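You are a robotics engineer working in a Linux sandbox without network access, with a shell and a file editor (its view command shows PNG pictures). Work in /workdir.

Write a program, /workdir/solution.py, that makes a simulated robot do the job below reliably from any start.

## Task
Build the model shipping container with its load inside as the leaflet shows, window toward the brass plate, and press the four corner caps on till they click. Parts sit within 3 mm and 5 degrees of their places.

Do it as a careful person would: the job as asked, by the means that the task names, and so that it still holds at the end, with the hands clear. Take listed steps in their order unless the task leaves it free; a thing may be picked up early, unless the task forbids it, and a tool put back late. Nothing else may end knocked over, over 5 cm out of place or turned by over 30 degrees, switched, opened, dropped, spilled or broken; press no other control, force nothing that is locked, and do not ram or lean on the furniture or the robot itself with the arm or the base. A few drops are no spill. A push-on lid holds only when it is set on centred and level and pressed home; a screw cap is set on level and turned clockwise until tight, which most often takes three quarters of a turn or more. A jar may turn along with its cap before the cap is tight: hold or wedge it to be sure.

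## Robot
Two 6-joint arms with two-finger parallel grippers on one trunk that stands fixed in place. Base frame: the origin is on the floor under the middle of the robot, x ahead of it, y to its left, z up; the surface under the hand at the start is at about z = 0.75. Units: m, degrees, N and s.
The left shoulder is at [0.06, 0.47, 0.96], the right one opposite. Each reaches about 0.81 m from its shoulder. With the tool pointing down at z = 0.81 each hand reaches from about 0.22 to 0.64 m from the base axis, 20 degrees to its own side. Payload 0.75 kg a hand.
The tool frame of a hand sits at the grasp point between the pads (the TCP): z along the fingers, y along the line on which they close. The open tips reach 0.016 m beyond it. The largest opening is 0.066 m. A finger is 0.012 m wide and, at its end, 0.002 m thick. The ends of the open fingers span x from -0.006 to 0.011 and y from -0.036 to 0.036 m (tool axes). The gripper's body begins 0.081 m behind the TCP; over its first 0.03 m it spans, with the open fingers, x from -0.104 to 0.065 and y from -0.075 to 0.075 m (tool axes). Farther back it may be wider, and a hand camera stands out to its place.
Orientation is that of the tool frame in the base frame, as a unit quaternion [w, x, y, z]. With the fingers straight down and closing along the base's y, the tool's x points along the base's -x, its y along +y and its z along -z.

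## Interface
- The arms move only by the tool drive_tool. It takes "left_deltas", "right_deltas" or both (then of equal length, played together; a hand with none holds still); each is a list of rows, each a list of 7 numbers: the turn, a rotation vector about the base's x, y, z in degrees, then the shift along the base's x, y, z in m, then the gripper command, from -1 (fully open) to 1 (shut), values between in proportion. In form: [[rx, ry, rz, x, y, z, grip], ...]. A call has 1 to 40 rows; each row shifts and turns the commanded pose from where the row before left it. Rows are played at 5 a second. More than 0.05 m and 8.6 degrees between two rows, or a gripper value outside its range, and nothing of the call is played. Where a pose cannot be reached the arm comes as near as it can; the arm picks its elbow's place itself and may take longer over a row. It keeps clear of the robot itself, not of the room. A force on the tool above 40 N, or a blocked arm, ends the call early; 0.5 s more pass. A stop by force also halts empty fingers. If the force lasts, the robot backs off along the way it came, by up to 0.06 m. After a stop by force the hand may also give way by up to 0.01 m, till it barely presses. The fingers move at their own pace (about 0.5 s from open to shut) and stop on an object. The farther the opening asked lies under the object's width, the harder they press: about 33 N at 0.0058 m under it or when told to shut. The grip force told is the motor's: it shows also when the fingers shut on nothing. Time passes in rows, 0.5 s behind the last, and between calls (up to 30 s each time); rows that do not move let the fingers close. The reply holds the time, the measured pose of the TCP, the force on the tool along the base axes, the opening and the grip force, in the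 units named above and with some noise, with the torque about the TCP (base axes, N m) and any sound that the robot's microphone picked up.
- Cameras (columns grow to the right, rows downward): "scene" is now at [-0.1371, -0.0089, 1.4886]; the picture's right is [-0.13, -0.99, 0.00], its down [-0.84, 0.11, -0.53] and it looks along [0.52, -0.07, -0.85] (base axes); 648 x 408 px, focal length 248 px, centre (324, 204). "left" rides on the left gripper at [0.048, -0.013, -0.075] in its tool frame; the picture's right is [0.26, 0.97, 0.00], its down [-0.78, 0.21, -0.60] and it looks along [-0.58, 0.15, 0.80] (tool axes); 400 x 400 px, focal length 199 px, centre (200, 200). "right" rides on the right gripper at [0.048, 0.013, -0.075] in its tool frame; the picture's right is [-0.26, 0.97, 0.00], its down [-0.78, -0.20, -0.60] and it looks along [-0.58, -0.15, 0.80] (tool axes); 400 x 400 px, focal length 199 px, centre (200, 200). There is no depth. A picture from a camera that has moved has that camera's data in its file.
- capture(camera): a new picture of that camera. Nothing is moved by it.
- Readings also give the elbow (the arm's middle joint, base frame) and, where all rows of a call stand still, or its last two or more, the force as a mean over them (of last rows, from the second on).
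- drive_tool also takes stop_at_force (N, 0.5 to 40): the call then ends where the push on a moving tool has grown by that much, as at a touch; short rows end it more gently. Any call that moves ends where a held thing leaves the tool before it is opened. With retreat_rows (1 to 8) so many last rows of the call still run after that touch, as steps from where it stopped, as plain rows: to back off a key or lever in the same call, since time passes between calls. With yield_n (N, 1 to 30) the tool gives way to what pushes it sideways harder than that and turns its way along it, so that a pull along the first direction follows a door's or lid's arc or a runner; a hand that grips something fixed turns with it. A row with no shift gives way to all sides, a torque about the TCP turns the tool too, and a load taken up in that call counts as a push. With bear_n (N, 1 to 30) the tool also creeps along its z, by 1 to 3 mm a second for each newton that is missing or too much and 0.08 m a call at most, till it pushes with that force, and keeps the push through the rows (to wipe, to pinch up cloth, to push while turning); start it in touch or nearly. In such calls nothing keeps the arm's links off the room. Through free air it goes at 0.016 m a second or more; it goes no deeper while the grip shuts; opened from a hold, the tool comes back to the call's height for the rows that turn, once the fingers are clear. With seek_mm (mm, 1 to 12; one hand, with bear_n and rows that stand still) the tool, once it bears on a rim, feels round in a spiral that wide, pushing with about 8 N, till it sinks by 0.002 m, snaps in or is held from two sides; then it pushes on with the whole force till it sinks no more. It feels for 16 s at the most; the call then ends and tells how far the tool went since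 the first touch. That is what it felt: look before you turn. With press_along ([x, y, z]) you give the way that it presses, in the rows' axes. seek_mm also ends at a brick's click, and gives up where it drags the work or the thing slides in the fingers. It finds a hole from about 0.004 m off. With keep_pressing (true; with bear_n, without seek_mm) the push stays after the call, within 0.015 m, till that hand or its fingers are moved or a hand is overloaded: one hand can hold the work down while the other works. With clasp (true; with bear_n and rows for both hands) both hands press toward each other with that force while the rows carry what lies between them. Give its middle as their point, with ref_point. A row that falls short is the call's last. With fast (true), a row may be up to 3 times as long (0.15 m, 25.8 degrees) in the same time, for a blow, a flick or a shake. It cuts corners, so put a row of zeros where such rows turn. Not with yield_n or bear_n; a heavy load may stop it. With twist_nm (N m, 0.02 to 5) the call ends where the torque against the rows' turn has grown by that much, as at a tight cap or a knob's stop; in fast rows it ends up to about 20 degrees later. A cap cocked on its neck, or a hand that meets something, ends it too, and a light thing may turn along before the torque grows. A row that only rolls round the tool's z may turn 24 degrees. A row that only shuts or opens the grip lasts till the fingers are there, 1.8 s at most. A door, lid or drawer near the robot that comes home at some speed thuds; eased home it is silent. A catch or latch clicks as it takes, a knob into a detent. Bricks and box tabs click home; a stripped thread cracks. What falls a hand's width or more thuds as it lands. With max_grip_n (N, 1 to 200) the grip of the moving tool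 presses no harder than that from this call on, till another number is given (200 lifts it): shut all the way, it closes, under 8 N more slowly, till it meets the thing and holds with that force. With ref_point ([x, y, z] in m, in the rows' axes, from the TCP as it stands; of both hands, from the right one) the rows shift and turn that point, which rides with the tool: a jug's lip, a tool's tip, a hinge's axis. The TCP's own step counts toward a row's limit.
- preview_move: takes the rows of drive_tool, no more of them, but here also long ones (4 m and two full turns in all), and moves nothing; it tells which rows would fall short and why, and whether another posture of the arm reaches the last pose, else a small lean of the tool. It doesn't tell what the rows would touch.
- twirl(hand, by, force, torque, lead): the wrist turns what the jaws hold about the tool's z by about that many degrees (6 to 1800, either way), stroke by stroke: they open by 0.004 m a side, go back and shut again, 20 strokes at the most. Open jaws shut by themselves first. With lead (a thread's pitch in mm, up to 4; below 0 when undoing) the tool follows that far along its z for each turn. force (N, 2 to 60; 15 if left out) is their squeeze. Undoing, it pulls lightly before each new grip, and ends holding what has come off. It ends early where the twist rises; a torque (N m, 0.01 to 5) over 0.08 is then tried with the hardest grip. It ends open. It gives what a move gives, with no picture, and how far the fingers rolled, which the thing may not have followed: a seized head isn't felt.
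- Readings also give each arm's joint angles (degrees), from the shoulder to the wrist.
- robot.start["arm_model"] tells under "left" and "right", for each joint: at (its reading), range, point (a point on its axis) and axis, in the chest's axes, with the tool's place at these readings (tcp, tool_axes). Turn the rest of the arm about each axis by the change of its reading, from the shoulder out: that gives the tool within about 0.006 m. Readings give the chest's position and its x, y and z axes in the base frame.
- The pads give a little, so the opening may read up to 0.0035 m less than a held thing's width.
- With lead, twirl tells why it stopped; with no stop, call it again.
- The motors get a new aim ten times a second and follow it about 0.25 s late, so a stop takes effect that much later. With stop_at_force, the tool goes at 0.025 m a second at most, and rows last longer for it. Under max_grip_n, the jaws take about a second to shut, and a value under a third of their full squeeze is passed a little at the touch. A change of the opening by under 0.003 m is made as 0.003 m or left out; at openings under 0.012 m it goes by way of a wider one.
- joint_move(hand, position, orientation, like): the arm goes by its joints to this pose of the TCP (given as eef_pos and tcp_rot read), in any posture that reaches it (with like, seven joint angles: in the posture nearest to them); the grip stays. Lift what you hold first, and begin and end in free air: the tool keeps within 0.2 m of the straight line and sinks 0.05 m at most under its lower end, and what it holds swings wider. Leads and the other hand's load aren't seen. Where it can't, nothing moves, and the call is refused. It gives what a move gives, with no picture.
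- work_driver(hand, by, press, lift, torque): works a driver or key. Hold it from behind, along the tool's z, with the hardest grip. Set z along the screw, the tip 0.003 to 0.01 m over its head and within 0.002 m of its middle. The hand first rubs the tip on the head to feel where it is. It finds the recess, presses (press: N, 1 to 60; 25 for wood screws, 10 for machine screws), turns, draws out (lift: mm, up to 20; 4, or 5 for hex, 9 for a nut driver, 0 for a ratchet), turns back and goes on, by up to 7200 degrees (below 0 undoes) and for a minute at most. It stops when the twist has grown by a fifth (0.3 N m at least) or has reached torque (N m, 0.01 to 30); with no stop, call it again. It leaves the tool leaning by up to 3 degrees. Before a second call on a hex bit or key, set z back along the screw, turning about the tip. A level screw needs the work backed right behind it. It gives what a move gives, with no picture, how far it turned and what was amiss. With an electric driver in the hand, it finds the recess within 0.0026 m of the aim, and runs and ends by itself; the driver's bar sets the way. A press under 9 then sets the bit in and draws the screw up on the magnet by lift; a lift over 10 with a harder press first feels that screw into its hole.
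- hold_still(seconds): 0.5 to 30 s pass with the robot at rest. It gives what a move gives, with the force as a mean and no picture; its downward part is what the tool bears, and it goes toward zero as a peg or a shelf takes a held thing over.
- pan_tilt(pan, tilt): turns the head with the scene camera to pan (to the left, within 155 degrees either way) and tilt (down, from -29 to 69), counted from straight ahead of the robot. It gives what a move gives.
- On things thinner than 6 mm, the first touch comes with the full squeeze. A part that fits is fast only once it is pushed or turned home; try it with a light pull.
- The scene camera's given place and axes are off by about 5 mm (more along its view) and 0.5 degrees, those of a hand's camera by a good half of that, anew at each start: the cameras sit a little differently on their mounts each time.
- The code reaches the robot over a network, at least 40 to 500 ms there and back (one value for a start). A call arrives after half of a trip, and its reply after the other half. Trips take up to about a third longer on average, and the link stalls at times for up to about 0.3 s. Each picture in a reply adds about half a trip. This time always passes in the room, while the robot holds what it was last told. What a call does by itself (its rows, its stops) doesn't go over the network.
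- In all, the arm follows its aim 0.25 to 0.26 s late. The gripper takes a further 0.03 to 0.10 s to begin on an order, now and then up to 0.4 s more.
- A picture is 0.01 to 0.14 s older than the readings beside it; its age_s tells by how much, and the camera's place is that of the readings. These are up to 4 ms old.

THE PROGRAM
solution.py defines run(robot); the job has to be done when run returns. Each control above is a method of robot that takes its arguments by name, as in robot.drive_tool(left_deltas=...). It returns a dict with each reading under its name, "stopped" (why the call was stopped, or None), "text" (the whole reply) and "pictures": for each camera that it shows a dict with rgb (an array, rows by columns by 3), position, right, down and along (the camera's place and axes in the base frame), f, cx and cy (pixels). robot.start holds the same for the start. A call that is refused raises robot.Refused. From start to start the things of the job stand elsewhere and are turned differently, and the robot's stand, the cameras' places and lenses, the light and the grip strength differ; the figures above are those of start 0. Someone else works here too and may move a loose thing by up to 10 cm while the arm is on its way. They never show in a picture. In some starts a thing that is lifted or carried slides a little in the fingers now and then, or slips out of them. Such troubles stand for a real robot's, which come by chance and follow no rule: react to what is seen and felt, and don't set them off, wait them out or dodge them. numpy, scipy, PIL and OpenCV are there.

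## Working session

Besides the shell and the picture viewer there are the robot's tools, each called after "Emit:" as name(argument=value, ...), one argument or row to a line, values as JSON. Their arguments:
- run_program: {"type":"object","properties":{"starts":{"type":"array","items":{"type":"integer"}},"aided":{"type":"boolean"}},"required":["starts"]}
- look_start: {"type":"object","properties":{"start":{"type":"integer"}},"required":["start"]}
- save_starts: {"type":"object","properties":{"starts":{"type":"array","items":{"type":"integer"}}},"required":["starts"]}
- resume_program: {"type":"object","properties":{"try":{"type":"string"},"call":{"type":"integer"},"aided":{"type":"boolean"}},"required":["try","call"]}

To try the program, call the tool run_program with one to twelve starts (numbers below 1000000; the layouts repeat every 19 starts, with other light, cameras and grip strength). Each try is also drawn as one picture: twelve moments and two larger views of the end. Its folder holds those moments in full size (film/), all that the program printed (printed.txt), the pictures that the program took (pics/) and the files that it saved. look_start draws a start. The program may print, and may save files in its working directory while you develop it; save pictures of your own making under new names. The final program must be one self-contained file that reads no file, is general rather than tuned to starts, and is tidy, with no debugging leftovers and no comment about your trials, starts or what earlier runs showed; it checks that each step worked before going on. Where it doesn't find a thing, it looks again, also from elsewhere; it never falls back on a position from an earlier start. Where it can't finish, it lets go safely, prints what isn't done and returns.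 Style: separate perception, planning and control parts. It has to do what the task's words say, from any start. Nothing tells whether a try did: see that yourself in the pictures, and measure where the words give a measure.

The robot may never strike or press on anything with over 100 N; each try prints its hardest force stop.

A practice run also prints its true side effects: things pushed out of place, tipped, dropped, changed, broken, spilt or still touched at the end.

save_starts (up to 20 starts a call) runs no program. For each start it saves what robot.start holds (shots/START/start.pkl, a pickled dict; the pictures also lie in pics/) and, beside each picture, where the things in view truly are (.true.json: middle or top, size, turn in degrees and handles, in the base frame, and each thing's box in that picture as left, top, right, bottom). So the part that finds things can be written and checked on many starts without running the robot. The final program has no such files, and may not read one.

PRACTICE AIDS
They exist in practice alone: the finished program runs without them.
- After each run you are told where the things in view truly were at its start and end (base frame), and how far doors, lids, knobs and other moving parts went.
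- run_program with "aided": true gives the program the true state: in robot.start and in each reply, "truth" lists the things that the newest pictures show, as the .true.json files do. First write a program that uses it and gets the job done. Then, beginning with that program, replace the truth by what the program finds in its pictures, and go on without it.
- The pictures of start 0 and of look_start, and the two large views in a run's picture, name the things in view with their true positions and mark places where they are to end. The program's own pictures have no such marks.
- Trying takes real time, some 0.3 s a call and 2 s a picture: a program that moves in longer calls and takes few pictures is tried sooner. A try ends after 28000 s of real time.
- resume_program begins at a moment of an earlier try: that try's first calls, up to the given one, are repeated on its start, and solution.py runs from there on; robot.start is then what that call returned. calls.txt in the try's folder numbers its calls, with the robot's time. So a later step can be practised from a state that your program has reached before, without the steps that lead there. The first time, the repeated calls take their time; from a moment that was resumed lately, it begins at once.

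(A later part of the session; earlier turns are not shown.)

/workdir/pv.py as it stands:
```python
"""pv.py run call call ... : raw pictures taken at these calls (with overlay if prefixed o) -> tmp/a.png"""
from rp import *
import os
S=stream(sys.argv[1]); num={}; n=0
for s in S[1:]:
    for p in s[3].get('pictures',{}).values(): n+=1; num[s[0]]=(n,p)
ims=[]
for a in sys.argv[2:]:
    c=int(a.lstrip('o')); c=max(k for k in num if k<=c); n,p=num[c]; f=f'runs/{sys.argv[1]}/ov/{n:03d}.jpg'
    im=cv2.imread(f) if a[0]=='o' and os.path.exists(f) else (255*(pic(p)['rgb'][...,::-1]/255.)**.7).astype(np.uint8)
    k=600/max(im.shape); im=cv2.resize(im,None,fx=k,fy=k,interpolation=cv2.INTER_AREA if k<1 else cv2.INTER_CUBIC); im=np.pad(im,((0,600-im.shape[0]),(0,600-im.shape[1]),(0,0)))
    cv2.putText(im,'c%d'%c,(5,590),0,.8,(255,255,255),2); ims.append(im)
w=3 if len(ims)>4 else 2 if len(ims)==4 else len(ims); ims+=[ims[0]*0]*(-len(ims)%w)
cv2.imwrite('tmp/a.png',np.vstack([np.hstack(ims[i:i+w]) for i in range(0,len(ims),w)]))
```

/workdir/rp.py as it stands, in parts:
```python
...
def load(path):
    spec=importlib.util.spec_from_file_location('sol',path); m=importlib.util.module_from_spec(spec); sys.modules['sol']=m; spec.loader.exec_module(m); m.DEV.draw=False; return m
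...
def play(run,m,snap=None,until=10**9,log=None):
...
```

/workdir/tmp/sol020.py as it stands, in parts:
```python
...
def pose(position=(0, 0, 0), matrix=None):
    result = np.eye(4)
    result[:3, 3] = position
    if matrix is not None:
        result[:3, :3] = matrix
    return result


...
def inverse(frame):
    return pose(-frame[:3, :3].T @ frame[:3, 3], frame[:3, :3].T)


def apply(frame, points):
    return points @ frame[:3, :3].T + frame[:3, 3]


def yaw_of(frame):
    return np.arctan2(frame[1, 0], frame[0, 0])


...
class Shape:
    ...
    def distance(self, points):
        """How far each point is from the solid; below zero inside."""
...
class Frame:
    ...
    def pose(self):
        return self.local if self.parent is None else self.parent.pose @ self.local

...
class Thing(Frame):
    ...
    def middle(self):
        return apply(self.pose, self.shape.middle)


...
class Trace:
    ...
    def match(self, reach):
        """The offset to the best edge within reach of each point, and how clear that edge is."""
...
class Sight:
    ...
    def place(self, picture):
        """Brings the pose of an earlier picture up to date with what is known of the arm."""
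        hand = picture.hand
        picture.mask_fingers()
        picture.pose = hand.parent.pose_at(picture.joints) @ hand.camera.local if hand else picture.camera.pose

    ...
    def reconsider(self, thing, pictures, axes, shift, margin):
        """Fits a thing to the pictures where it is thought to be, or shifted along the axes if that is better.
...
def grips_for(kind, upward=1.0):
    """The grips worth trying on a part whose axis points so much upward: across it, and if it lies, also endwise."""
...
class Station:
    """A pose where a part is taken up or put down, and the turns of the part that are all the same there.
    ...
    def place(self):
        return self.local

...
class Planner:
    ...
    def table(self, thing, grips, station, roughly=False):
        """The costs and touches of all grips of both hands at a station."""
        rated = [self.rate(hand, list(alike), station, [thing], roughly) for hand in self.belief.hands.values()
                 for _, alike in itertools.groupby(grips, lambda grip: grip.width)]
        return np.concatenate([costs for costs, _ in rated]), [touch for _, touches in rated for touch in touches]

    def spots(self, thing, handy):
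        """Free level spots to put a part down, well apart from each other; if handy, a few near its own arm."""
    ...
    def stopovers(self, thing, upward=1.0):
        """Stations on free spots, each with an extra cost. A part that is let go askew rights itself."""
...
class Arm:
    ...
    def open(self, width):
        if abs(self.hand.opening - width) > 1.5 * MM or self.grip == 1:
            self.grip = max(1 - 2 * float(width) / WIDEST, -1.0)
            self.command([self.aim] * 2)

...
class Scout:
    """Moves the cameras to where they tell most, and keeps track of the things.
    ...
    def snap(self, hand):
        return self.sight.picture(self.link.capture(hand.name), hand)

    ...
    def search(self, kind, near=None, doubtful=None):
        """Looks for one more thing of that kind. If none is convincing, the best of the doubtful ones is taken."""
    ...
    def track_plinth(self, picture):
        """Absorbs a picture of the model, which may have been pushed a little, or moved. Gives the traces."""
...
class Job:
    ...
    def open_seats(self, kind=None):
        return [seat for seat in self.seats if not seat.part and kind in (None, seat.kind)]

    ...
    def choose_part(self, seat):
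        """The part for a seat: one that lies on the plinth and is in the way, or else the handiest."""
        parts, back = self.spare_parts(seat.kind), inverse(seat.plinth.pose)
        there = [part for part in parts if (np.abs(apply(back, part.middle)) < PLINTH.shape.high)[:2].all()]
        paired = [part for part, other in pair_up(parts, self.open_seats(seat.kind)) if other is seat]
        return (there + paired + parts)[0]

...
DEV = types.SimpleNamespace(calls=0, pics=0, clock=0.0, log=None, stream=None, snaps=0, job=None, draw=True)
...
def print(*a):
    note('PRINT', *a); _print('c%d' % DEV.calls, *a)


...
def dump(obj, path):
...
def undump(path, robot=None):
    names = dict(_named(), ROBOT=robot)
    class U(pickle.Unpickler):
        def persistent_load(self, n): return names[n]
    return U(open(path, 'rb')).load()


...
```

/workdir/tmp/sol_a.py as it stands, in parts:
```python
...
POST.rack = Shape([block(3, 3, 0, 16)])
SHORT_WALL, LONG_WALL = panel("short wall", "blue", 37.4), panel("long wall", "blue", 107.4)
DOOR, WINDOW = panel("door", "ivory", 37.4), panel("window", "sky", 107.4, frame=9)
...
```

```bash
cd /workdir && cat src/70_space.py src/78_slide.py
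```

```text
# ======================================================================================
# Planning: free space and paths
# ======================================================================================

DOWN = np.diag([-1.0, 1.0, -1.0])
STAND = Fixture(Shape([block(250, 700, 830, 925, -70, 0)]), np.eye(4))
LEAFLET = Shape([block(60, 220, 0, 250, 280, 0)])


def hand_balls(hand, opening):
    """Balls (middle and radius) that fill the fingers and, with some room to spare, the gripper."""
    side, balls = hand.parent.chain.side, []
    for z in (15, 11, 6, 0, -7, -15, -25, -36, -48, -62):
        low, high, thickness = (np.interp(-z, -FINGER[:, 0], FINGER[:, column]) for column in (1, 2, 3))
        radius = thickness / 2
        balls += [(x, sign * (opening / 2 / MM + radius), z, radius)
                  for x in np.linspace(low + 0.8 * radius, high - 0.8 * radius, 3) for sign in (-1, 1)]
    balls += [(2, y, -97, 25) for y in np.linspace(-58, 58, 7)]
    balls += [(0, 0, z, 45) for z in (-135, -175, -215)]
    balls += [(55, -15 * side, -84, 19), (45, 0, -105, 24), (-45, 0, -115, 24)]
    balls += [ball for sign in (-1, 1) for ball in ((-80, 8 * sign, -108, 27), (-96, 15 * sign, -93, 13))]
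    return np.array(balls) * MM


def load_balls(thing):
    """Balls that fill a held thing's box, in the tool's frame."""
    low, high = thing.shape.low, thing.shape.high
    radius = np.clip((high - low).min() / 2, 6 * MM, 10 * MM)
    axes = [np.linspace(a + min(radius, (b - a) / 2) * 0.7, b - min(radius, (b - a) / 2) * 0.7,
                        int((b - a) / (1.8 * radius)) + 2) for a, b in zip(low, high)]
    points = apply(thing.local, np.array(list(itertools.product(*axes))))
    return np.c_[points, np.full(len(points), radius)]


def lowest_points(tools, balls):
    return (tools[:, 2, :3] @ balls[:, :3].T + tools[:, 2, 3:] - balls[:, 3]).min(1)


def strain(joints, slack=0):
    """A cost that grows as joints near their limits or the arm is stretched; infinite beyond the slack."""
    room = (np.minimum(joints - JOINT_RANGE[0], JOINT_RANGE[1] - joints) + slack) / DEG
    cost = (np.maximum(1 - room / 14, 0) ** 2).sum(-1) + 1.5 * np.maximum(1 - room[..., 2] / 26, 0) ** 2
    return np.where((room > 0).all(-1), cost, np.inf)


class Space:
    """Where a hand can go. A load is carried low; an empty hand keeps above any thing that may have been moved."""

    FAR = 30 * MM
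    TALLEST = 135 * MM

    def __init__(self, belief):
        self.belief, self.zones = belief, [STAND]

    def gaps(self, tools, balls, skip=(), hand=None):
        """For each tool pose, how near the balls come to anything, up to FAR; given a hand, to the other arm too."""
        if len(tools) > 600:
            return np.concatenate([self.gaps(some, balls, skip, hand) for some in np.array_split(tools, 2)])
        points = np.einsum("nij,bj->nbi", tools[:, :3, :3], balls[:, :3]) + tools[:, None, :3, 3]
        gaps = np.minimum(points[..., 2] - balls[:, 3] - TABLE, self.FAR)
        extent = (norm(balls[:, :3], 1) + balls[:, 3]).max() + self.FAR
        for body in self.belief.bodies(hand) + self.zones:
            if body in skip or (hand and body is self.belief.held(hand)):
                continue
            back, solid = inverse(body.pose), body.solid
            near = np.flatnonzero(norm(apply(back, tools[:, :3, 3]) - solid.middle, 1) < solid.radius + extent)
            local = apply(back, points[near])
            outside = np.maximum(solid.low - local, local - solid.high).max(2)
            rows, columns = np.nonzero(outside - balls[:, 3] < gaps[near])
            gaps[near[rows], columns] = np.minimum(gaps[near[rows], columns],
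                                                   solid.distance(local[rows, columns]) - balls[columns, 3])
        return gaps.min(1)

    def balls(self, hand):
        loads = [load_balls(thing) for thing in self.belief.things if thing.parent is hand]
        return np.vstack([hand_balls(hand, hand.opening)] + loads)

    @staticmethod
    def raised(hand, joints, rise):
        """The joints with the tool so much higher, drawn in toward the shoulder as far as that needs."""
        tool = shifted(hand.pose_at(joints), Z * rise)
        inward = unit((hand.parent.chain.shoulder - tool[:3, 3]) * (1, 1, 0))
        options = hand.joints_for(np.array([shifted(tool, inward * step) for step in np.arange(0, 0.15, 0.005)]))
        return options[np.argmax(options[:, 2] >= min(joints[2], 36 * DEG))]

    def ways(self, hand, goal):
        """Lists of joint angles that lead to the goal: first the lowest and plainest, then some that back off."""
        start, balls = hand.parent.joints, self.balls(hand)
        ends = np.array([hand.pose_at(joints) for joints in (start, goal)])
        safe = TABLE + self.TALLEST + (ends[:, 2, 3] - lowest_points(ends, balls)).max()
        far = norm((ends[1] - ends[0])[:2, 3]) > 40 * MM and not self.belief.held(hand)
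        lowest = max(ends[:, 2, 3].min(), safe * far)
        levels = np.unique([lowest, *(max(lowest, ends[:, 2, 3].max()) + np.array([0, 25, 50, 80, 120, 160]) * MM)])
        aside = Y * hand.parent.chain.side * 70 * MM
        backs = [[joints] + [hand.joints_for(shifted(end, step)) for step in (-60 * MM * end[:3, 2], aside)]
                 for joints, end in zip((start, goal), ends)]
        for last, first in itertools.product(backs[1], backs[0]):
            for level in levels:
                rises = [(joints, level - hand.pose_at(joints)[2, 3]) for joints in (first, last)]
                lifts = [self.raised(hand, joints, rise) if rise > 5 * MM else joints for joints, rise in rises]
                yield np.array([start, first, *lifts, last, goal])

    def route(self, hand, goal):
        """Joint angles between which the arm can go straight from where it is to the goal."""
        balls, best = self.balls(hand), (-np.inf, None)
        for stops in self.ways(hand, goal):
            if np.isfinite(strain(stops[norm(stops - stops[0], 1) > 0], 4 * DEG)).all():
                path = np.vstack([np.linspace(a, b, int(np.abs(b - a) @ (50, 50, 40, 20, 20, 10)) + 2)
                                  for a, b in zip(stops, stops[1:])])
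                tools = np.array([hand.pose_at(joints) for joints in path])
                gaps = self.gaps(tools, balls, hand=hand)
                gone = np.r_[0, np.cumsum(norm(np.diff(tools[:, :3, 3], axis=0), 1))]
                needed = np.minimum(gaps[0] + 0.15 * gone, gaps[-1] + 0.15 * (gone[-1] - gone)).clip(max=20 * MM)
                if gaps.min() > min(gaps[0], gaps[-1], 4 * MM) - 2 * MM:
                    best = max(best, ((gaps - needed).min(), stops[1:]), key=lambda item: item[0])
            if best[0] > -2 * MM:
                break
        if best[1] is None:
            raise Trouble("the way is not free")
        return best[1]


class Viewer:
    """Chooses where to hold a hand's camera."""

    def __init__(self, space):
        self.space, self.belief = space, space.belief
        tilts = [np.eye(3)] + [rot(rot(Z * angle)[:, 0] * tilt * DEG)
                               for tilt in (20, 38, 55) for angle in np.arange(8) * np.pi / 4]
        self.turns = np.array([pose(matrix=tilt @ rot(Z * angle) @ DOWN)
                               for tilt in tilts for angle in np.arange(12) * np.pi / 6])

    def choose(self, sample, target, points, distances, earlier=(), facing=None, near=None, high=False):
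        """The joints that best show the points, with the target at one of the distances ahead of the fingers.

        The sample is a picture of the hand's camera. A view is worth less the more it is like an earlier
        picture, the less it looks along the directions given as facing, and the farther the joints are from
        those given as near, or else from where they are. If high, the hand keeps above parts that are not known.
        """
        hand, balls = sample.hand, self.space.balls(sample.hand)
        tools = np.vstack([pose(target) @ self.turns @ pose((0.29 * distance - 26 * MM, 0, -distance))
                           for distance in distances])
        joints = hand.joints_for(tools)
        near, weights = (hand.parent.joints, (1, 1, 1, 0.7, 0.7, 0.5)) if near is None else (near, (0, 0, 0, 2, 0, 3))
        costs = 0.15 * strain(joints) + 0.1 * np.abs(joints - near) @ weights
        apart = (tools - self.belief.other(hand).pose)[:, 1] @ (0, 0, -WRIST_TO_TOOL, 1) * hand.parent.chain.side
        fit = np.isfinite(costs) & (apart > 0.12) & (lowest_points(tools, balls) > TABLE + high * 155 * MM)
        tools, joints, costs = tools[fit], joints[fit], costs[fit]
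        cameras = tools @ hand.camera.local
        rays = points - cameras[:, None, :3, 3]
        pixels = np.int32(sample.pixels(np.einsum("nji,npj->npi", cameras[:, :3, :3], rays))).clip(0, sample.size - 1)
        lengths = norm(rays, 2)
        worth = shrunk(sample.free, 15)[pixels[..., 1], pixels[..., 0]] * ((0.1 + min(distances)) / lengths).clip(max=1)
        if facing is not None:
            worth = worth * (0.25 + norm(rays @ np.transpose(facing), 2) / lengths)
        for picture in earlier:
            before = points - picture.pose[:3, 3]
            alike = np.exp(((rays * before).sum(2) / lengths / norm(before, 1) - 1) / 0.12)
            worth = worth * (1 - picture.shows(points) * (0.35 + 0.5 * alike))
        order = np.argsort(costs - worth.mean(1) / worth.mean(1).max(initial=1e-6))[:600]
        order = order[self.space.gaps(tools[order], balls, hand=hand) > 28 * MM][:40]
        if not len(order):
            raise Trouble("there is no place to look from")
        for body in self.belief.bodies(hand):
            back = inverse(body.pose)
            if norm(apply(back, target) - body.shape.middle) < 0.2 + body.shape.radius:
                for index, eye in zip(order, apply(back, cameras[order, :3, 3])):
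                    worth[index] *= ~body.solid.hides(eye, apply(back, points), -1.5 * MM)
        worth = worth[order].mean(1)
        return joints[order[np.argmin(costs[order] - worth / max(worth.max(), 1e-6))]]


# ======================================================================================
# Planning: the leaflet, and where the plinth has to stand for it
# ======================================================================================

class Seat(Station):
    """A station on the plinth for one part, in millimetres and degrees.

    guides: the seats whose parts make the recess or the slots for it.
    """

    def __init__(self, plinth, kind, x, y, z, depth, play=(0.9, 0.9), yaw=0, guides=()):
        super().__init__(flat_pose(x * MM, y * MM, z * MM, yaw * DEG), kind.turns, depth * MM, np.array(play) * MM)
        self.plinth, self.kind, self.guides, self.part = plinth, kind, guides, None

    @property
    def home(self):
        return self.plinth.pose @ self.local

    @property
    def place(self):
        """Where the part has to go, given where its guides have come to stand."""
        place, guides = self.local, [guide for guide in self.guides if guide.part]
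        if len(guides) == len(self.guides) == 1:
            below = guides[0].part.local
            place = flat_pose(*below[:2, 3], place[2, 3], yaw_of(below))
        elif len(guides) == 2:
            first, second = (apply(guide.part.local, Z * POST.height + 7 * MM * np.round(
                unit((self.local - guide.local)[:3, 3]) * 0.7)) for guide in guides)
            along = (second - first) * np.sign((second - first) @ place[:3, 0])
            place = flat_pose(*(first + second)[:2] / 2, place[2, 3], np.arctan2(along[1], along[0]))
        return self.plinth.pose @ place

    def meets(self, part):
        """Whether the part is of this seat's kind, and stands in it or at its mouth."""
        offset = part.middle - apply(self.place, part.shape.middle)
        return (part.kind is self.kind and tilt_of(part.pose) < 25 * DEG and norm(offset[:2]) < 10 * MM
                and -5 * MM < offset[2] < self.depth + 5 * MM)

    def takes(self, part, slack=1.0):
        """Whether the part sits here, well within what the task allows. Along a wall, the posts see to that."""
        error = twist_between(self.home, part.pose) * (1, 1, bool(self.kind.folds), self.kind not in WALLS, 1, 1)
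        rise = (apply(inverse(self.home) @ part.pose, part.shape.corners) - part.shape.corners)[:, 2].max()
        note("seat", self.kind.name, error / spread(1, 1, 1, 1), rise / MM)
        turned = norm(error[:2] if self.kind is POST else error[:3])
        return turned < slack * 4.2 * DEG and max(norm(error[3:]), rise) < slack * 2.7 * MM


def leaflet(plinth):
    """The steps of the leaflet. The plinth's x runs toward the door, and its -y toward the brass plate."""
    seat = functools.partial(Seat, plinth)
    pallets = [seat(PALLET, x, 0, 17.7, 5) for x in (-64, 0, 64)]
    load = [seat(kind, x, 0, 28.7, 5, guides=[pallet])
            for kind, x, pallet in zip((BIN, MARBLE, DRUM), (-64, 0, 64), pallets)]
    posts = [seat(POST, x, y, 22.7, 99) for x, y in RODS]

    def wall(kind, first, second):
        x, y = np.mean([RODS[first], RODS[second]], 0)
        return seat(kind, x, y, 22.7, 85, (1.1, 0.7), 90 if x else 0, [posts[first], posts[second]])

    return [pallets, load, [seat(BIN, -64, 0, 57.7, 4, guides=load[:1])], posts,
            [wall(SHORT_WALL, 0, 1), wall(LONG_WALL, 1, 3)], [wall(WINDOW, 0, 2), wall(DOOR, 2, 3)],
            [seat(ROOF, 0, 0, 108.2, 13.5)], [seat(CAP, x, y, 111.7, 10) for x, y in RODS]]


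def state_of(plinth):
    return np.array([[*plinth.pose[:2, 3], yaw_of(plinth.pose)]])


def effort(side, seat, states):
    """Roughly what it costs that arm to reach over the seat, for each (x, y, yaw) of the plinth."""
    count, leans = seat.kind.folds or 8, np.arange(0, 43, 7) * DEG
    turns = np.exp(1j * (states[:, 2:] + yaw_of(seat.local) + np.arange(count) * 2 * np.pi / count))
    shoulder = Chain(side).shoulder
    spots = (states[:, :2] - shoulder[:2]) @ (1, 1j) + np.exp(1j * states[:, 2]) * (seat.local[:2, 3] @ (1, 1j))
    flat = np.abs(spots[:, None, None] + 0.21 * turns[..., None] * np.sin(leans)).min(1)
    height = TABLE + seat.local[2, 3] + seat.lift + seat.kind.grip_height + 0.21 * np.cos(leans) - shoulder[2]
    stretch = np.maximum(np.hypot(flat, height) - 0.565, 0) / 0.025
    return np.minimum((0.5 * (leans / (25 * DEG)) ** 2 + 1.2 * stretch ** 2 + 9 * (stretch > 1.1)).min(1), 12)


def side_of(thing):
    return 1 if thing.middle[1] > -0.03 else -1


def pair_up(parts, seats):
    """Which of the parts of one kind should go to which seat, so that each arm has least to stretch."""
    costs = [[effort(side_of(part), seat, state_of(seat.plinth))[0] for seat in seats] for part in parts]
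    return [(parts[row], seats[column]) for row, column in zip(*linear_sum_assignment(costs))]


def next_aim(kind, play, misses, doubt):
    """The twist from a station's mouth that is likeliest to fit, given those that did not and the filter's doubt."""
    if not misses:
        return np.zeros(6)
    half = kind.shape.high[:2] * bool(kind.folds)
    guesses = RANDOM.standard_t(3, (1500, 6)) * (0, 0, 0.25 * MM / max(half[0], 25 * MM), 0.6 * MM, 0.6 * MM, 0)
    guesses[:, 3:5] += RANDOM.multivariate_normal((0, 0), doubt[3:5, 3:5], len(guesses), check_valid="ignore")

    def fit(aims):
        gaps = np.abs(aims[:, None] - guesses)
        return (gaps[..., 3:5] + gaps[..., 2:3] * half[::-1] < play).all(-1)

    aims = guesses[:300] * (1, 1, 0.5, 1, 1, 1)
    return aims[(fit(aims) @ np.prod(1 - 0.85 * fit(np.array(misses)), 0)).argmax()]


class Slider:
    """Plans pulls on the rods that bring the plinth to where both arms can work on it."""

    GYRATION = 0.15
    CELL = 4 * MM
    CORNER = np.array([0.1, -0.5])

    def __init__(self, belief, plinth, seats):
        self.belief, self.plinth = belief, plinth
        self.seats = [seat for seat in seats if not seat.part]
        self.loose = [thing for thing in belief.things if thing.parent is None and thing is not plinth]
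        cells = np.mgrid[:175, :250].reshape(2, -1).T * self.CELL + self.CORNER
        points = np.c_[cells, np.full(len(cells), TABLE + 8 * MM)]
        room = belief.table_room(points) + 16 * MM
        for body in self.loose + belief.fixtures:
            room = np.minimum(room, body.solid.distance(apply(inverse(body.pose), points)))
        self.room = room.reshape(175, 250)
        rim = PLINTH.shape.marks[PLINTH.shape.marks[:, 0, 2] < MM, 0]
        self.outline = rim[np.r_[::8, np.argsort(-norm(rim, 1))[:8]], :2] @ (1, 1j)

    def clearance(self, states):
        points = (states[:, :2] - self.CORNER) @ (1, 1j) + np.exp(1j * states[:, 2]) * self.outline[:, None]
        cells = np.int32(np.array([points.real, points.imag]) / self.CELL + 0.5)
        return self.room[cells[0].clip(0, 174), cells[1].clip(0, 249)].min(0)

    def cost(self, states):
        """The effort of all that is left to build, each part being set by the arm on whose side it lies."""
        total = 0
        for kind in PARTS:
            seats = [seat for seat in self.seats if seat.kind is kind]
            if seats:
                left, right = (np.array([effort(side, seat, states) for seat in seats]) for side in (1, -1))
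                relay = 12 if kind in WALLS else Planner.RELAY
                left, right = np.minimum(left, right + relay), np.minimum(right, left + relay)
                count = sum(side_of(thing) > 0 for thing in self.loose if thing.kind is kind)
                total = total + right.sum(0) + np.sort(left - right, 0)[:count].sum(0)
        return total

    @classmethod
    def dragged(cls, states, rods, shifts):
        """The states after short pulls on a rod; rods and shifts are complex numbers."""
        arms = np.exp(1j * states[:, 2]) * rods
        yaws = states[:, 2] + (arms.conj() * shifts).imag / (cls.GYRATION ** 2 + np.abs(arms) ** 2)
        middles = states[:, :2] @ (1, 1j) + arms + shifts - np.exp(1j * yaws) * rods
        return np.c_[middles.real, middles.imag, yaws]

    def plan(self):
        """First pulls (rod, shift) of the best ways found, the best first; none if the plinth stands well."""
        states = state_of(self.plinth)
        pulls = np.array([(complex(x, y) * MM, length * np.exp(1j * angle)) for x, y in RODS
                          for angle in np.arange(16) * np.pi / 8 for length in (0.025, 0.05, 0.08, 0.12)])
        bar, least = self.cost(states)[0], min(self.clearance(states)[0] - MM, 9 * MM)
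        spent, firsts, found = np.zeros(1), None, []
        for _ in range(4):
            before, pull = np.divmod(np.arange(len(states) * len(pulls)), len(pulls))
            states, (rods, shifts) = states[before], pulls[pull].T
            start = states[:, :2] @ (1, 1j) + np.exp(1j * states[:, 2]) * rods
            good = np.any([np.maximum(np.abs(start - shoulder), np.abs(start + shifts - shoulder)) < 0.62
                           for shoulder in (0.06 + 0.47j, 0.06 - 0.47j)], 0)
            for _ in range(6):
                states = self.dragged(states, rods, shifts / 6)
                good[good] = self.clearance(states[good]) > least
            spent = spent[before] + 0.8 + 6 * np.abs(shifts)
            firsts = pull if firsts is None else firsts[before]
            order = np.flatnonzero(good)[np.argsort(spent[good], kind="stable")]
            order = order[np.unique(np.round(states[order] / (0.012, 0.015, 5 * DEG)), axis=0, return_index=True)[1]]
            if not len(order):
                break
            totals = self.cost(states[order]) + spent[order]
            found += [(total, first) for total, first in zip(totals, firsts[order]) if total < bar - 0.3]
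            kept = order[np.argsort(totals)[:40]]
            states, spent, firsts = states[kept], spent[kept], firsts[kept]
        note("slide", bar, sorted(found)[:1])
        return [pulls[first] for first in dict.fromkeys(first for _, first in sorted(found))][:10]

    def course(self, rod, shift):
        """The poses of a rod's foot during a pull on it."""
        states, count = [state_of(self.plinth)], int(abs(shift) / (4 * MM))
        for _ in range(count):
            states.append(self.dragged(states[-1], rod, shift / count))
        return [flat_pose(x, y, self.plinth.pose[2, 3], yaw) @ pose((rod.real, rod.imag, 0))
                for x, y, yaw in np.vstack(states)]

    def choose(self, planner):
        """The touch, the rod and its course for the best pull that a hand can make, or None."""
        grips = [Grip(pose(Z * ROD.grip_height), ROD.width, lean * DEG, 0) for lean in range(-35, 36, 7)]
        for rod, shift in self.plan():
            course, options = self.course(rod, shift), []
            for hand, turn_about in itertools.product(self.belief.hands.values(), ROD.turns):
                first, touches = planner.rate(hand, grips, Station(course[0], turn_about[None], 70 * MM), [])
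                costs = first + [grip.cost for grip in grips]
                for place in course[len(course) // 2], course[-1]:
                    station = Station(place, turn_about[None], 70 * MM)
                    costs = costs + planner.rate(hand, grips, station, [self.plinth])[0] / 2
                options += zip(costs, touches)
            cost, touch = min(options, key=lambda option: option[0])
            if np.isfinite(cost):
                return touch, rod, course
        return None
```

```bash
cd /workdir && cat > tmp/h1.py <<'E'
import sys; sys.path.insert(0,'/workdir')
from rp import *
m=load('/workdir/tmp/sol020.py')
job,*_=m.undump('/workdir/runs/020_start35/snap/0771.pkl')
seat=job.open_seats()[0]; thing=job.choose_part(seat)
print(thing.pose.round(3), thing.middle)
for b in job.belief.things+job.belief.fixtures:
    d=b.solid.distance(m.apply(m.inverse(b.pose),thing.middle[None]))[0]
    if d<.05: print(getattr(b,'kind',None) and b.kind.name, d*1000, b.pose[:3,3], np.degrees(m.yaw_of(b.pose)))
P=job.planner
st=m.Station(thing.pose,thing.kind.turns,0)
grips=m.grips_for(thing.kind,st.place[2,2])
for P.least_gap in .001,-.001,-.003:
    first,takes=P.table(thing,grips,st); print(P.least_gap,np.isfinite(first).sum(),len(first),first.min())
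print(len(P.stopovers(thing,-1)), P.spots(thing,True))
E
python3 tmp/h1.py; python3 pv.py 020_start35 o737 o739 o741
```

```text
[[ 0.14 -0.99  0.    0.33]
 [-0.99 -0.14 -0.   -0.45]
 [ 0.   -0.   -1.    0.76]
 [ 0.    0.    0.    1.  ]] [ 0.33 -0.45  0.76]
board 35.299550368715686 [ 0.48 -0.29  0.75] 178.68972774717028
cap -6.749999999999966 [ 0.33 -0.45  0.76] -82.07406749890735
0.001 34 240 0.0018504894211861104
-0.001 34 240 0.0018504894211861104
-0.003 34 240 0.0018504894211861104
384 [array([ 0.4 , -0.29,  0.76]), array([ 0.36, -0.22,  0.76]), array([ 0.43, -0.46,  0.75]), array([ 0.41, -0.35,  0.76])]
```

View /workdir/tmp/a.png

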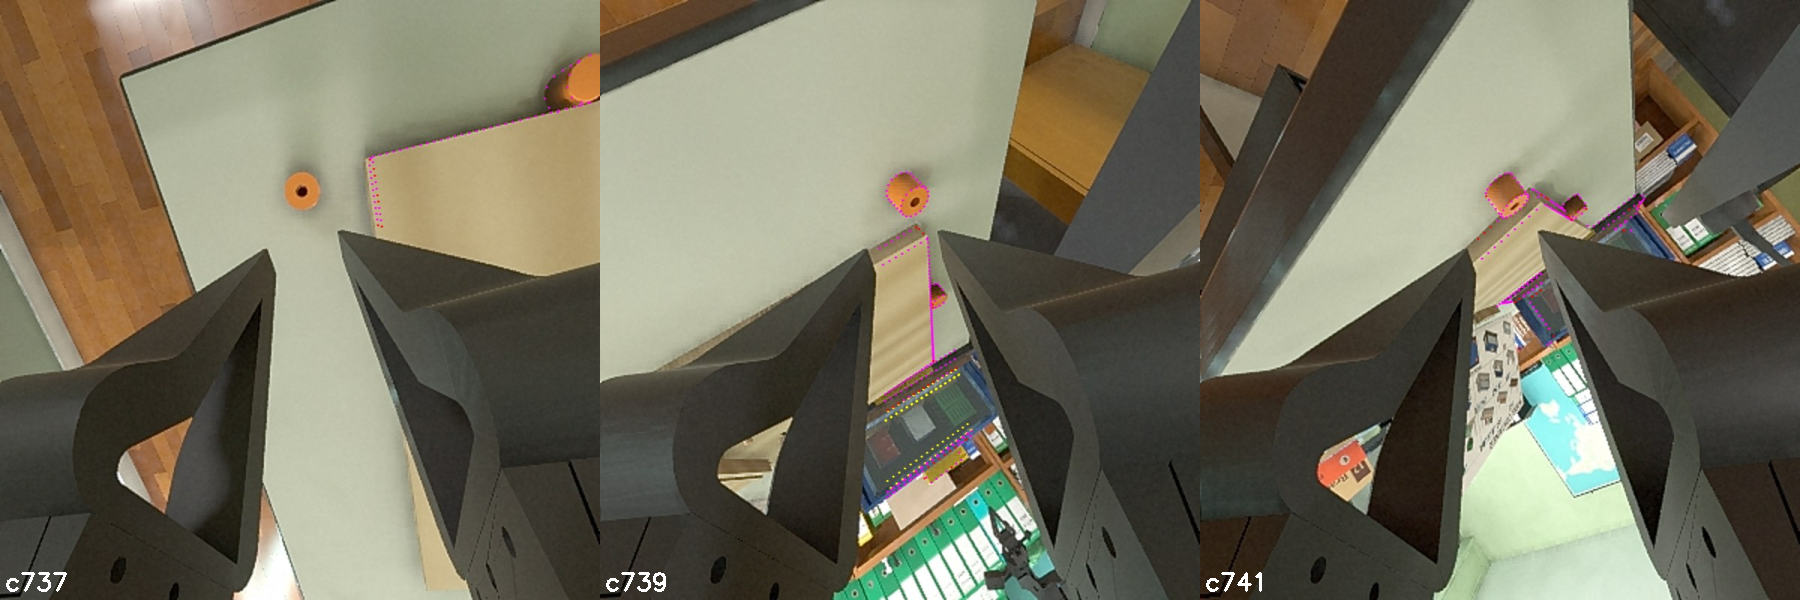

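```bash
cd /workdir && cat >> tmp/h1.py <<'E'
P.least_gap=.001
last,leaves=P.table(thing,grips,seat); n=len(grips)
print('seat left',np.isfinite(last[:n]).sum(),'right',np.isfinite(last[n:]).sum())
stations=P.stopovers(thing,-1)
costs=np.array([P.table(thing,grips,s,True)[0]+e for s,e in stations])
print('stations left',np.isfinite(costs[:,:n]).any(1).sum(),'right',np.isfinite(costs[:,n:]).any(1).sum(), 'onward',np.isfinite(costs+last).any(1).sum())
E
python3 tmp/h1.py | tail -2; cat src/65_find.py
```

```text
seat left 0 right 0
stations left 0 right 384 onward 0


# ======================================================================================
# Perception: finding the things
# ======================================================================================

def flat_poses(spots, yaws):
    """Level poses at each of the spots with each of the yaws."""
    poses = np.tile(np.eye(4), (len(spots), len(yaws), 1, 1))
    poses[:, :, :3, :3], poses[:, :, :3, 3] = about(2, np.asarray(yaws, float)), np.asarray(spots)[:, None]
    return poses.reshape(-1, 4, 4)


def ground(belief, points, skip=None):
    """The height of what lies under each point: the table, a board, the plinth or a broad part."""
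    heights = np.full(len(points), TABLE)
    for thing in belief.things:
        if thing.kind in (BOARD, PLINTH, PALLET, BIN, ROOF) and thing is not skip and thing.pose[2, 2] > 0.995:
            local = apply(inverse(thing.pose), points)[:, :2]
            for low, high in [] if isinstance(thing.parent, Hand) else thing.solid.boxes:
                if (high - low)[:2].max() > 10 * MM:
                    under = ((local >= low[:2]) & (local <= high[:2])).all(1)
                    heights = np.maximum(heights, under * (thing.pose[2, 3] + high[2]))
    return heights


def overlap(kind, place, other):
    """Which share of a thing at that place would lie inside the other thing."""
    distances = other.solid.distance(apply(inverse(other.pose) @ place, kind.bulk))
    return np.mean(distances < (other.kind in PARTS) * 1.5 * MM)


class Finder:
    """Searches whole pictures for things that are not yet known."""

    AREA = np.mgrid[0.16:0.72:0.005, -0.7:0.66:0.005, TABLE:TABLE + 1].reshape(3, -1).T
    FAINT = 1.1

    def __init__(self, sight):
        self.sight, self.belief, self.seats = sight, sight.belief, []

    def area(self, spots=None, radius=0.0):
        """The points of the table, or those within the radius of one of the spots."""
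        area = self.AREA[self.belief.table_room(self.AREA) > -5 * MM]
        return area if spots is None else area[cKDTree(spots[:, :2]).query(area[:, :2])[0] < radius]

    def votes(self, pictures, colour, points, radius):
        """How much the pictures show that colour at each point, where no known thing explains it."""
        total, weights = np.zeros(len(points)), np.full(len(points), 0.3)
        for picture in pictures:
            shown = np.flatnonzero(picture.covers(points, 0))
            values, seen = picture.lookup(picture.colour(colour), points[shown])
            weight = seen / norm(points[shown] - picture.pose[:3, 3], 1)
            for alike, share in (True, 0), (False, values / 100):
                claimed = np.zeros_like(picture.free)
                for thing in self.belief.things:
                    if thing.kind in PARTS and alike == (thing.kind.colour == colour) and picture.covers(
                            thing.middle[None], radius)[0]:
                        outline = cv2.convexHull(np.int32(picture.project(apply(thing.pose, thing.shape.corners))))
                        cv2.fillConvexPoly(claimed, outline.clip(-9000, 9000), 1)
                weight = weight * np.where(picture.lookup(claimed, points[shown])[0], share, 1)
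            total[shown] += weight * values / 100
            weights[shown] += weight
        return total / weights

    def outline_table(self, pictures):
        """Takes the table to be the hull of the largest pale patch at its height."""
        rows = len(np.unique(self.AREA[:, 0]))
        pale = np.uint8(self.votes(pictures, "table", self.AREA, 0) > 0.55).reshape(rows, -1)
        labels = cv2.connectedComponents(cv2.morphologyEx(pale, cv2.MORPH_OPEN, np.ones((3, 3))))[1].ravel()
        if labels.any():
            patch = self.AREA[labels == np.bincount(labels)[1:].argmax() + 1]
            boards = [apply(board.pose, BOARD.shape.corners) for board in self.belief.all(BOARD)]
            self.belief.table_sides = ConvexHull(np.vstack([patch] + boards)[:, :2]).equations

    def plinth(self, picture):
        """The likeliest pose of the plinth in a picture, but for a half turn."""
        spots = np.mgrid[0.26:0.7:0.008, -0.34:0.29:0.008, TABLE:TABLE + 1].reshape(3, -1).T
        poses, blur = flat_poses(spots, np.arange(0, 180, 6) * DEG), 6 if picture.hand else 2.5
        merits, tries = merit([picture], PLINTH, poses, blur), []
        for _ in range(4):
            start = poses[merits.argmax()]
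            tries.append(anneal([picture], PLINTH, start, np.diag(spread(0, 3, 5, 0)), blur, 100))
            merits[norm(poses[:, :3, 3] - start[:3, 3], 1) < 15 * MM] = -1
        note("plinth", *[np.r_[worth, place[:2, 3], yaw_of(place) / DEG] for place, worth in tries])
        return max(tries, key=lambda item: item[1])[0]

    def wood_middle(self, scene, centre, side):
        """The middle of the wood that shows on one side of the centre."""
        ahead, aside, _ = (self.AREA - centre).T
        points = self.AREA[(np.abs(ahead) < 0.2) & (0.08 < aside * side) & (aside * side < 0.5)]
        weights = self.votes([scene], "wood", points, 0) ** 2 + 1e-3
        return weights @ points / weights.sum()

    def hints(self, scene, kind, count):
        """A few spots, well apart, where a picture of the whole table shows the colour of that kind."""
        spots, found = self.area(), []
        spots[:, 2] = ground(self.belief, spots) + min(kind.width, kind.height) / 2
        votes = self.votes([scene], kind.colour, spots, kind.shape.radius)
        while len(found) < count and votes.max() > 0.3:
            found.append(spots[votes.argmax()])
            votes[norm(spots - found[-1], 1) < 80 * MM] = 0
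        return np.array(found)

    def guesses(self, pictures, kind, stance, area, count):
        """The likeliest poses in that stance within the area, well apart from each other."""
        radius, found = kind.shape.radius, []
        spots = np.c_[area[:, :2], ground(self.belief, area)]
        if kind is BOARD or kind in WALLS:
            spots[:, 2] = TABLE if kind is BOARD else RACK_FLOOR
        votes = self.votes(pictures, kind.cue[0], spots + apply(stance, Z * kind.cue[1]), radius)
        period = 2 * np.pi / kind.folds if kind.folds else 1e-3
        period = period if stance[2, 2] ** 2 > 0.5 else np.pi if kind.reversible or kind is CAP else 2 * np.pi
        yaws = np.linspace(0, period, int(period * min(radius, 0.12) / (7 * MM)) + 1, endpoint=False)
        likely = (votes > np.clip(0.7 * votes.max(initial=0), 0.05, 0.45)) | (kind is BOARD)
        poses = flat_poses(spots[likely], yaws) @ stance
        merits = merit(pictures, kind, poses, 6 if kind is BOARD else 2.5)
        middles = poses[:, :3] @ np.r_[kind.shape.middle, 1]
        while len(found) < count and merits.max(initial=0) > 0.2:
            best = merits.argmax()
            clash = any(overlap(kind, poses[best], other) > 0.3 for other in self.belief.things)
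            found += [] if clash else [poses[best]]
            merits[norm(middles - middles[best], 1) < (8 * MM if clash else min(0.6 * radius, 20 * MM))] = 0
        return found

    def leanings(self, kind, place):
        """The pose, and one that leans on a board's edge if it lies across one."""
        middle = apply(place, kind.shape.middle)
        for board in self.belief.all(BOARD):
            local = apply(inverse(board.pose), middle)[:2]
            beyond = np.abs(local) - BOARD.shape.high[:2]
            if -8 * MM < beyond.max() < kind.shape.radius < 50 * MM:
                outward = board.pose[:3, beyond.argmax()] * np.sign(local[beyond.argmax()])
                lifted = np.r_[middle[:2], TABLE + 8 * MM + kind.height / 2]
                return [place, pose(lifted, rot(np.cross(Z, outward) * 21 * DEG)) @ shifted(place, -middle)]
        return [place]

    def best_pictures(self, pictures, kind, place, count):
        points = apply(place, kind.sketches[60][0][:, 0])
        worth = [picture.shows(points).sum() / norm(place[:3, 3] - picture.pose[:3, 3]) for picture in pictures]
        return [pictures[index] for index in np.argsort(worth)[::-1][:count] if worth[index] > 0]

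    def candidates(self, pictures, kind, area, count, askew):
        """Poses that fit the pictures, the best first and no two alike, each with its merit."""
        sigmas = spread(0, 2, 6, 0) if kind is BOARD else spread(1, 2, 4, 1) if kind in WALLS else spread(10, 5, 4, 3)
        guesses = [guess for stance in kind.stances for guess in self.guesses(pictures, kind, stance, area, count)]
        tries, kept = [], []
        for guess in guesses + [seat.place for seat in self.seats if seat.kind is kind and not seat.part]:
            chosen = self.best_pictures(pictures, kind, guess, 8 if kind.shape.radius > 0.1 else 4)
            starts = [(start, sigmas, 50) for start in self.leanings(kind, guess)]
            starts += [(shifted(guess, Z * 5 * MM), spread(22, 15, 5, 6), 200)] * askew
            tries += [anneal(chosen, kind, start, about_middle(kind, doubt), 4, size)[0]
                      for start, doubt, size in starts if chosen]
        merits = merit(pictures, kind, np.array(tries).reshape(-1, 4, 4), 1.6, 200)
        for index in np.argsort(-merits):
            steps = [inverse(place) @ tries[index] for place, _ in kept]
            if not any(norm(apply(step, kind.shape.middle) - kind.shape.middle) < 2.5 * MM and step[2, 2] > 0.99
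                       for step in steps):
                kept.append((tries[index], merits[index]))
        return kept

    def enter(self, pictures, kind, place, score):
        """Adds a thing to the belief and fits it to the pictures."""
        thing = self.belief.add(kind, place, spread(0.03, 1, 3, 0.3) if kind is BOARD else spread(2, 2, 1.5, 1.5))
        thing.worth = score + self.sight.refine(thing, self.best_pictures(pictures, kind, place, 6))
        return thing

    def find(self, pictures, kind, wanted, area, askew=False):
        """Adds up to so many things of that kind to the belief, and gives them; if askew, at any tilt."""
        for picture in pictures:
            self.sight.place(picture)
        rated, found, saved = [], [], self.belief.save()
        for place, score in self.candidates(pictures, kind, area, wanted + (9 if kind is BOARD else 3), askew):
            if len(rated) < 2 * wanted + 4 and self.is_free(kind, place):
                thing = self.enter(pictures, kind, place, score)
                rated.append((thing.worth - 0.08 * (abs(place[2, 2]) < 0.7 or place[2, 2] < 0), place, score))
                self.belief.restore(saved)
        for worth, place, score in sorted(rated, key=lambda item: -item[0]):
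            if len(found) < wanted and worth > self.FAINT * (kind is not BOARD) and self.is_free(kind, place):
                found.append(self.enter(pictures, kind, place, score))
                self.settle(found[-1], pictures)
                note("found", kind.name, score, found[-1].worth - score, found[-1].middle, tilt_of(found[-1].pose) / DEG)
        return found

    def is_free(self, kind, place):
        return all(overlap(kind, place, other) < 0.3 for other in self.belief.things)

    def settle(self, thing, pictures):
        """Tells a thing's top from its bottom, and uses that one which is nearly level must rest flat."""
        kind, upended = thing.kind, pose(Z * thing.kind.height, rot(Y * np.pi))
        if kind is BOARD:
            return
        if thing.pose[2, 2] < 0 if kind.reversible else kind is CAP and self.hole_on_top(thing, pictures):
            self.belief.reframe(thing, upended)
        if not kind.folds and abs(thing.pose[2, 2]) < 0.7:
            self.belief.reframe(thing, turn(Z * np.arctan2(-thing.pose[2, 1], -thing.pose[2, 0])))
        floor = RACK_FLOOR if kind in WALLS else ground(self.belief, thing.middle[None], thing)[0]
        flat = shifted(kind.resting(levelled(thing.pose)), np.r_[thing.middle[:2], floor])
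        turned, risen = norm(twist_between(thing.pose, flat)[:3]), abs((thing.pose - flat)[2, 3])
        if turned < (12 if kind is CAP else 6) * DEG and risen < 4 * MM:
            self.belief.pin(thing, flat, spread(1.5 if kind in WALLS else 0.1, 1000, 1000, 0.3))

    @staticmethod
    def hole_on_top(cap, pictures):
        """Whether the dark spot of a cap's hole shows on the end that is taken for its top."""
        evidence = 0
        ring = np.array([rot(Z * angle)[:, 0] for angle in np.arange(6) * np.pi / 3])
        for picture in pictures:
            eye = apply(inverse(cap.pose), picture.pose[:3, 3])
            sign, end = (1, CAP.height * Z) if eye[2] > 0 else (-1, 0 * Z)
            points = apply(cap.pose, end + np.vstack([0 * Z, ring * MM, ring * 5.5 * MM]))
            reds, seen = picture.lookup(picture.smooth()[..., 0], points)
            if seen.all() and picture.hand:
                evidence += sign * (0.75 - reds[:7].min() / np.median(reds[7:])) * (eye[2] / (eye @ eye)) ** 4
        return evidence > 0

    @staticmethod
    def brass_side(plinth, picture):
        """How strongly a picture says that the brass plate is on the plinth's +y side rather than its -y side."""
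        evidence = 0
        for side in -1, 1:
            face = np.array([(x, 66 * side, 6.6) for x in (-30, -15, 0, 15, 30, -115, -100, -85, 85, 100, 115)]) * MM
            sight = apply(inverse(plinth.pose), picture.pose[:3, 3]) - face[2]
            tints, seen = picture.lookup(picture.tints(), apply(plinth.pose, face))
            pixels = 12 * MM * picture.focal * side * sight[1] / (sight @ sight)
            if pixels > 1.5 and seen[:5].sum() > 2 and seen[5:].sum() > 2:
                yellow = tints[:, 0] - tints[:, 1]
                contrast = np.median(yellow[:5][seen[:5] > 0]) - np.median(yellow[5:][seen[5:] > 0])
                evidence += side * np.clip(contrast - 0.3, -0.3, 0.6) * min(pixels, 5)
        return evidence
```

```bash
cd /workdir && mkdir -p tmp/w && cat > tmp/h2.py <<'E'
"""dump the state before each watch, with its pictures"""
import sys,re,glob; sys.path.insert(0,'/workdir')
from rp import *
m=load('/workdir/tmp/sol020.py')
run=sys.argv[1]
fills=[(int(re.match(r'c(\d+)',l)[1]),l) for l in open(f'/workdir/runs/{run}/log.txt') if '=== FILL' in l]
walls=[c for c,l in fills if re.search('wall|window|door',l)]
after=[c for c,l in fills if c>walls[-1]]
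def watch(self,thing,eyes):
    pictures=[self.snap(h) for h in eyes]
    if thing.kind in m.WALLS: m.dump((m.DEV.job,thing,eyes),f'/workdir/tmp/w/{run}_{m.DEV.calls:04d}.pkl')
    for p in pictures: self.track_plinth(p)
    self.sight.reconsider(thing, pictures, thing.parent.pose @ m.pose(m.PADS), (m.SLIDE, 1.5 * m.CREEP), 0.2 / len(eyes))
m.Scout.watch=watch
play(run,m,walls[0],min((after+[10**9])[0],walls[0]+260))
print(run,m.DEV.calls)
E
time (ls runs | grep ^020 | xargs -P2 -n1 python3 tmp/h2.py 2>&1 | grep -v "^c[0-9]"); ls tmp/w | wc -l; du -sh tmp/w
```

```text
020_start31 593
020_start34 606
020_start35 642
020_start33 802
020_start36 657
020_start37 757
020_start38 629
020_start44 712
020_start40 698
020_start48 688
020_start47 746
020_start51 747
147
298M	tmp/w
real	2m3.906s
user	3m50.542s
sys	0m3.294s
```

```bash
cd /workdir && for d in runs/020_*; do echo "== $d"; grep -hE "(dip|miss|lower) (short wall|long wall|window|door)" $d/log.txt | tr -s ' ' | sed 's/ p[0-9]* t[0-9]*//; s/short wall/S/; s/long wall/L/; s/window/W/; s/door/D/' | awk '/dip/{gsub(/[][]/," "); printf "%s %s(y%.1f z%.1f) ", $1,$3,$(NF-1),$NF} /miss/{printf "MISS "} /lower/{gsub(/[][]/," "); printf "l%s(x%.0f y%.0f z%.0f) ", $4,$(NF-2),$(NF-1),$NF; if ($NF<3) print ""}'; done
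```

```text
== runs/020_start31
c449 S(y0.2 z-3.3) l0(x0 y-1 z47) l0(x0 y-0 z12) l0(x1 y-1 z1) 
c490 L(y-0.6 z-5.4) l0(x1 y-1 z44) l0(x1 y-1 z9) l0(x1 y-0 z1) 
c521 W(y-0.2 z-3.3) l0(x1 y-0 z47) l0(x1 y-1 z10) l0(x0 y0 z1) 
c546 D(y0.1 z-3.2) l0(x1 y0 z47) l0(x-0 y-0 z13) l0(x1 y-0 z1) 
== runs/020_start33
c575 S(y0.6 z-5.5) l0(x1 y0 z46) l0(x-0 y-0 z11) l0(x-1 y-0 z1) 
c620 L(y2.2 z1.3) c621 L(y2.6 z-4.7) l0(x-3 y4 z50) l4(x0 y10 z38) l8(x2 y6 z17) l12(x2 y6 z14) == runs/020_start34
c420 S(y0.2 z-5.2) l0(x-0 y1 z45) l0(x-1 y0 z9) l0(x-0 y-0 z1) 
c453 L(y-0.8 z-3.9) l0(x-0 y0 z46) l0(x0 y-1 z12) l0(x-0 y-0 z1) 
c492 W(y-0.0 z-4.8) l0(x1 y-0 z46) l0(x0 y-0 z11) l0(x-0 y1 z2) 
c533 D(y1.1 z0.1) c534 D(y2.2 z-0.4) MISS c554 D(y-0.6 z-6.2) l0(x1 y0 z44) l0(x0 y-0 z9) l0(x1 y0 z1) 
== runs/020_start35
c480 S(y0.8 z-2.8) l0(x-0 y1 z47) l0(x-0 y0 z12) l0(x1 y1 z2) 
l4(x-0 y-0 z1) 
c524 L(y-1.6 z-5.2) l0(x1 y0 z44) l0(x-0 y-1 z9) l0(x-0 y-1 z1) 
c554 W(y-1.0 z-5.9) l0(x-0 y-1 z46) l0(x-0 y0 z11) l0(x-0 y-0 z0) 
c590 D(y1.0 z-2.5) l0(x-0 y0 z48) l0(x-0 y1 z14) l0(x-1 y0 z0) 
== runs/020_start36
c509 S(y1.0 z-4.9) l0(x-0 y-1 z46) l0(x-0 y1 z9) l0(x0 y-0 z1) 
c547 L(y-1.5 z-5.2) l0(x0 y-1 z45) l0(x-0 y-1 z9) l0(x-1 y0 z2) 
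l4(x1 y1 z1) 
c574 W(y-0.5 z-3.7) l0(x-0 y1 z47) l0(x1 y-0 z12) l0(x-0 y0 z1) 
c608 D(y-0.6 z-1.6) c609 D(y-1.2 z-5.9) l0(x0 y-1 z44) l0(x-0 y-0 z9) l0(x-0 y-1 z1) 
== runs/020_start37
c562 S(y1.0 z-5.3) l0(x0 y1 z43) l0(x0 y-1 z7) l0(x0 y0 z1) 
c594 L(y-2.0 z-3.5) l0(x-11 y0 z62) l4(x-12 y4 z61) l8(x-12 y4 z58) l12(x-12 y4 z51) c631 L(y-0.3 z-3.5) l0(x0 y1 z48) l0(x1 y-0 z12) l0(x-0 y1 z1) 
c676 W(y-0.7 z-5.2) l0(x1 y-0 z46) l0(x1 y1 z10) l0(x1 y-0 z0) 
c709 D(y-0.8 z-4.4) l0(x1 y-0 z46) l0(x-0 y-0 z11) l0(x0 y-0 z0) 
== runs/020_start38
c467 S(y-0.1 z-2.2) c468 S(y1.2 z-8.0) l0(x1 y-1 z43) l0(x-0 y0 z8) l0(x0 y0 z2) 
c498 L(y-0.9 z-6.2) l0(x1 y-1 z44) l0(x1 y-1 z8) l0(x1 y-1 z1) 
c533 W(y-0.8 z-4.1) l0(x-0 y0 z45) l0(x0 y-0 z9) l0(x0 y-0 z1) 
c575 D(y-1.0 z-4.3) l0(x1 y-0 z45) l0(x1 y-0 z11) l0(x1 y-1 z1) 
== runs/020_start40
c455 S(y0.1 z-2.0) c456 S(y0.7 z-6.0) l0(x0 y-0 z44) l0(x1 y-0 z9) l0(x-0 y0 z2) 
c496 L(y-1.4 z-1.8) c497 L(y-1.1 z-4.9) l0(x-0 y0 z44) l0(x0 y0 z9) l0(x-1 y-0 z1) 
c545 W(y-0.7 z-2.9) l0(x-0 y-0 z48) l0(x0 y0 z13) l0(x0 y1 z2) 
c597 D(y-5.1 z10.5) c598 D(y-5.8 z-2.5) l0(x4 y-10 z81) l4(x5 y-12 z81) l8(x1 y-12 z79) l12(x-22 y-10 z20) l12(x-9 y-9 z1) 
== runs/020_start44
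c541 S(y1.1 z-5.0) l0(x-0 y-0 z44) l0(x-0 y0 z10) l0(x-0 y0 z1) 
c586 L(y-0.5 z-2.3) l0(x-0 y-0 z49) l0(x-0 y-1 z14) l0(x-0 y-1 z2) 
c613 W(y-1.2 z-3.4) l0(x-1 y0 z46) l0(x-0 y1 z10) l0(x-1 y-1 z2) 
c655 D(y0.0 z-3.1) l0(x0 y-1 z45) l0(x1 y-0 z9) l0(x1 y-0 z1) 
== runs/020_start47
c502 S(y1.3 z-6.4) l0(x1 y-0 z43) l0(x-1 y1 z8) l0(x-1 y1 z2) 
c538 L(y-0.7 z-4.3) l0(x0 y0 z46) l0(x-0 y0 z11) l0(x-0 y1 z1) 
c567 W(y0.5 z-1.0) c568 W(y1.2 z-5.1) l0(x5 y5 z57) l4(x-3 y5 z38) l8(x-7 y4 z14) l12(x-8 y4 z12) c639 W(y2.9 z-1.9) l0(x1 y-3 z2) 
l4(x1 y-2 z2) 
l8(x1 y-1 z2) 
l12(x0 y-2 z2) 
c1098 D(y-0.0 z-4.9) l0(x1 y0 z46) l0(x0 y1 z10) l0(x0 y0 z1) 
== runs/020_start48
c456 S(y0.8 z-5.3) l0(x0 y0 z44) l0(x-0 y0 z9) l0(x0 y-0 z1) 
c501 L(y-0.7 z-5.8) l0(x0 y-0 z45) l0(x0 y-0 z9) l0(x-0 y1 z1) 
c537 W(y-0.4 z-1.8) c538 W(y-0.7 z-6.7) l0(x0 y-0 z44) l0(x-0 y1 z9) l0(x-2 y1 z6) l4(x-2 y1 z6) l8(x-2 y2 z6) l12(x-2 y0 z6) c586 W(y-0.6 z-2.8) l0(x1 y-1 z46) l0(x1 y-0 z9) l0(x1 y-1 z1) 
c627 D(y1.2 z1.0) c628 D(y1.9 z0.6) MISS c639 D(y-0.9 z-5.0) l0(x0 y0 z45) l0(x-0 y-0 z10) l0(x-0 y0 z1) 
== runs/020_start51
c532 S(y0.4 z-5.2) l0(x1 y0 z44) l0(x0 y0 z7) l0(x0 y0 z1) 
c577 L(y-1.3 z-5.1) l0(x0 y-0 z43) l0(x-0 y-0 z5) l0(x-1 y0 z4) l4(x-0 y0 z1) 
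c624 W(y1.1 z0.2) c625 W(y0.5 z-5.6) l0(x8 y8 z62) l4(x4 y6 z44) l8(x1 y3 z16) l12(x-0 y3 z8) c665 W(y2.1 z-3.5) l0(x-0 y-1 z1) 
c717 D(y-0.2 z-4.3) l0(x0 y-0 z46) l0(x0 y-0 z11) l0(x1 y-1 z0) 
```

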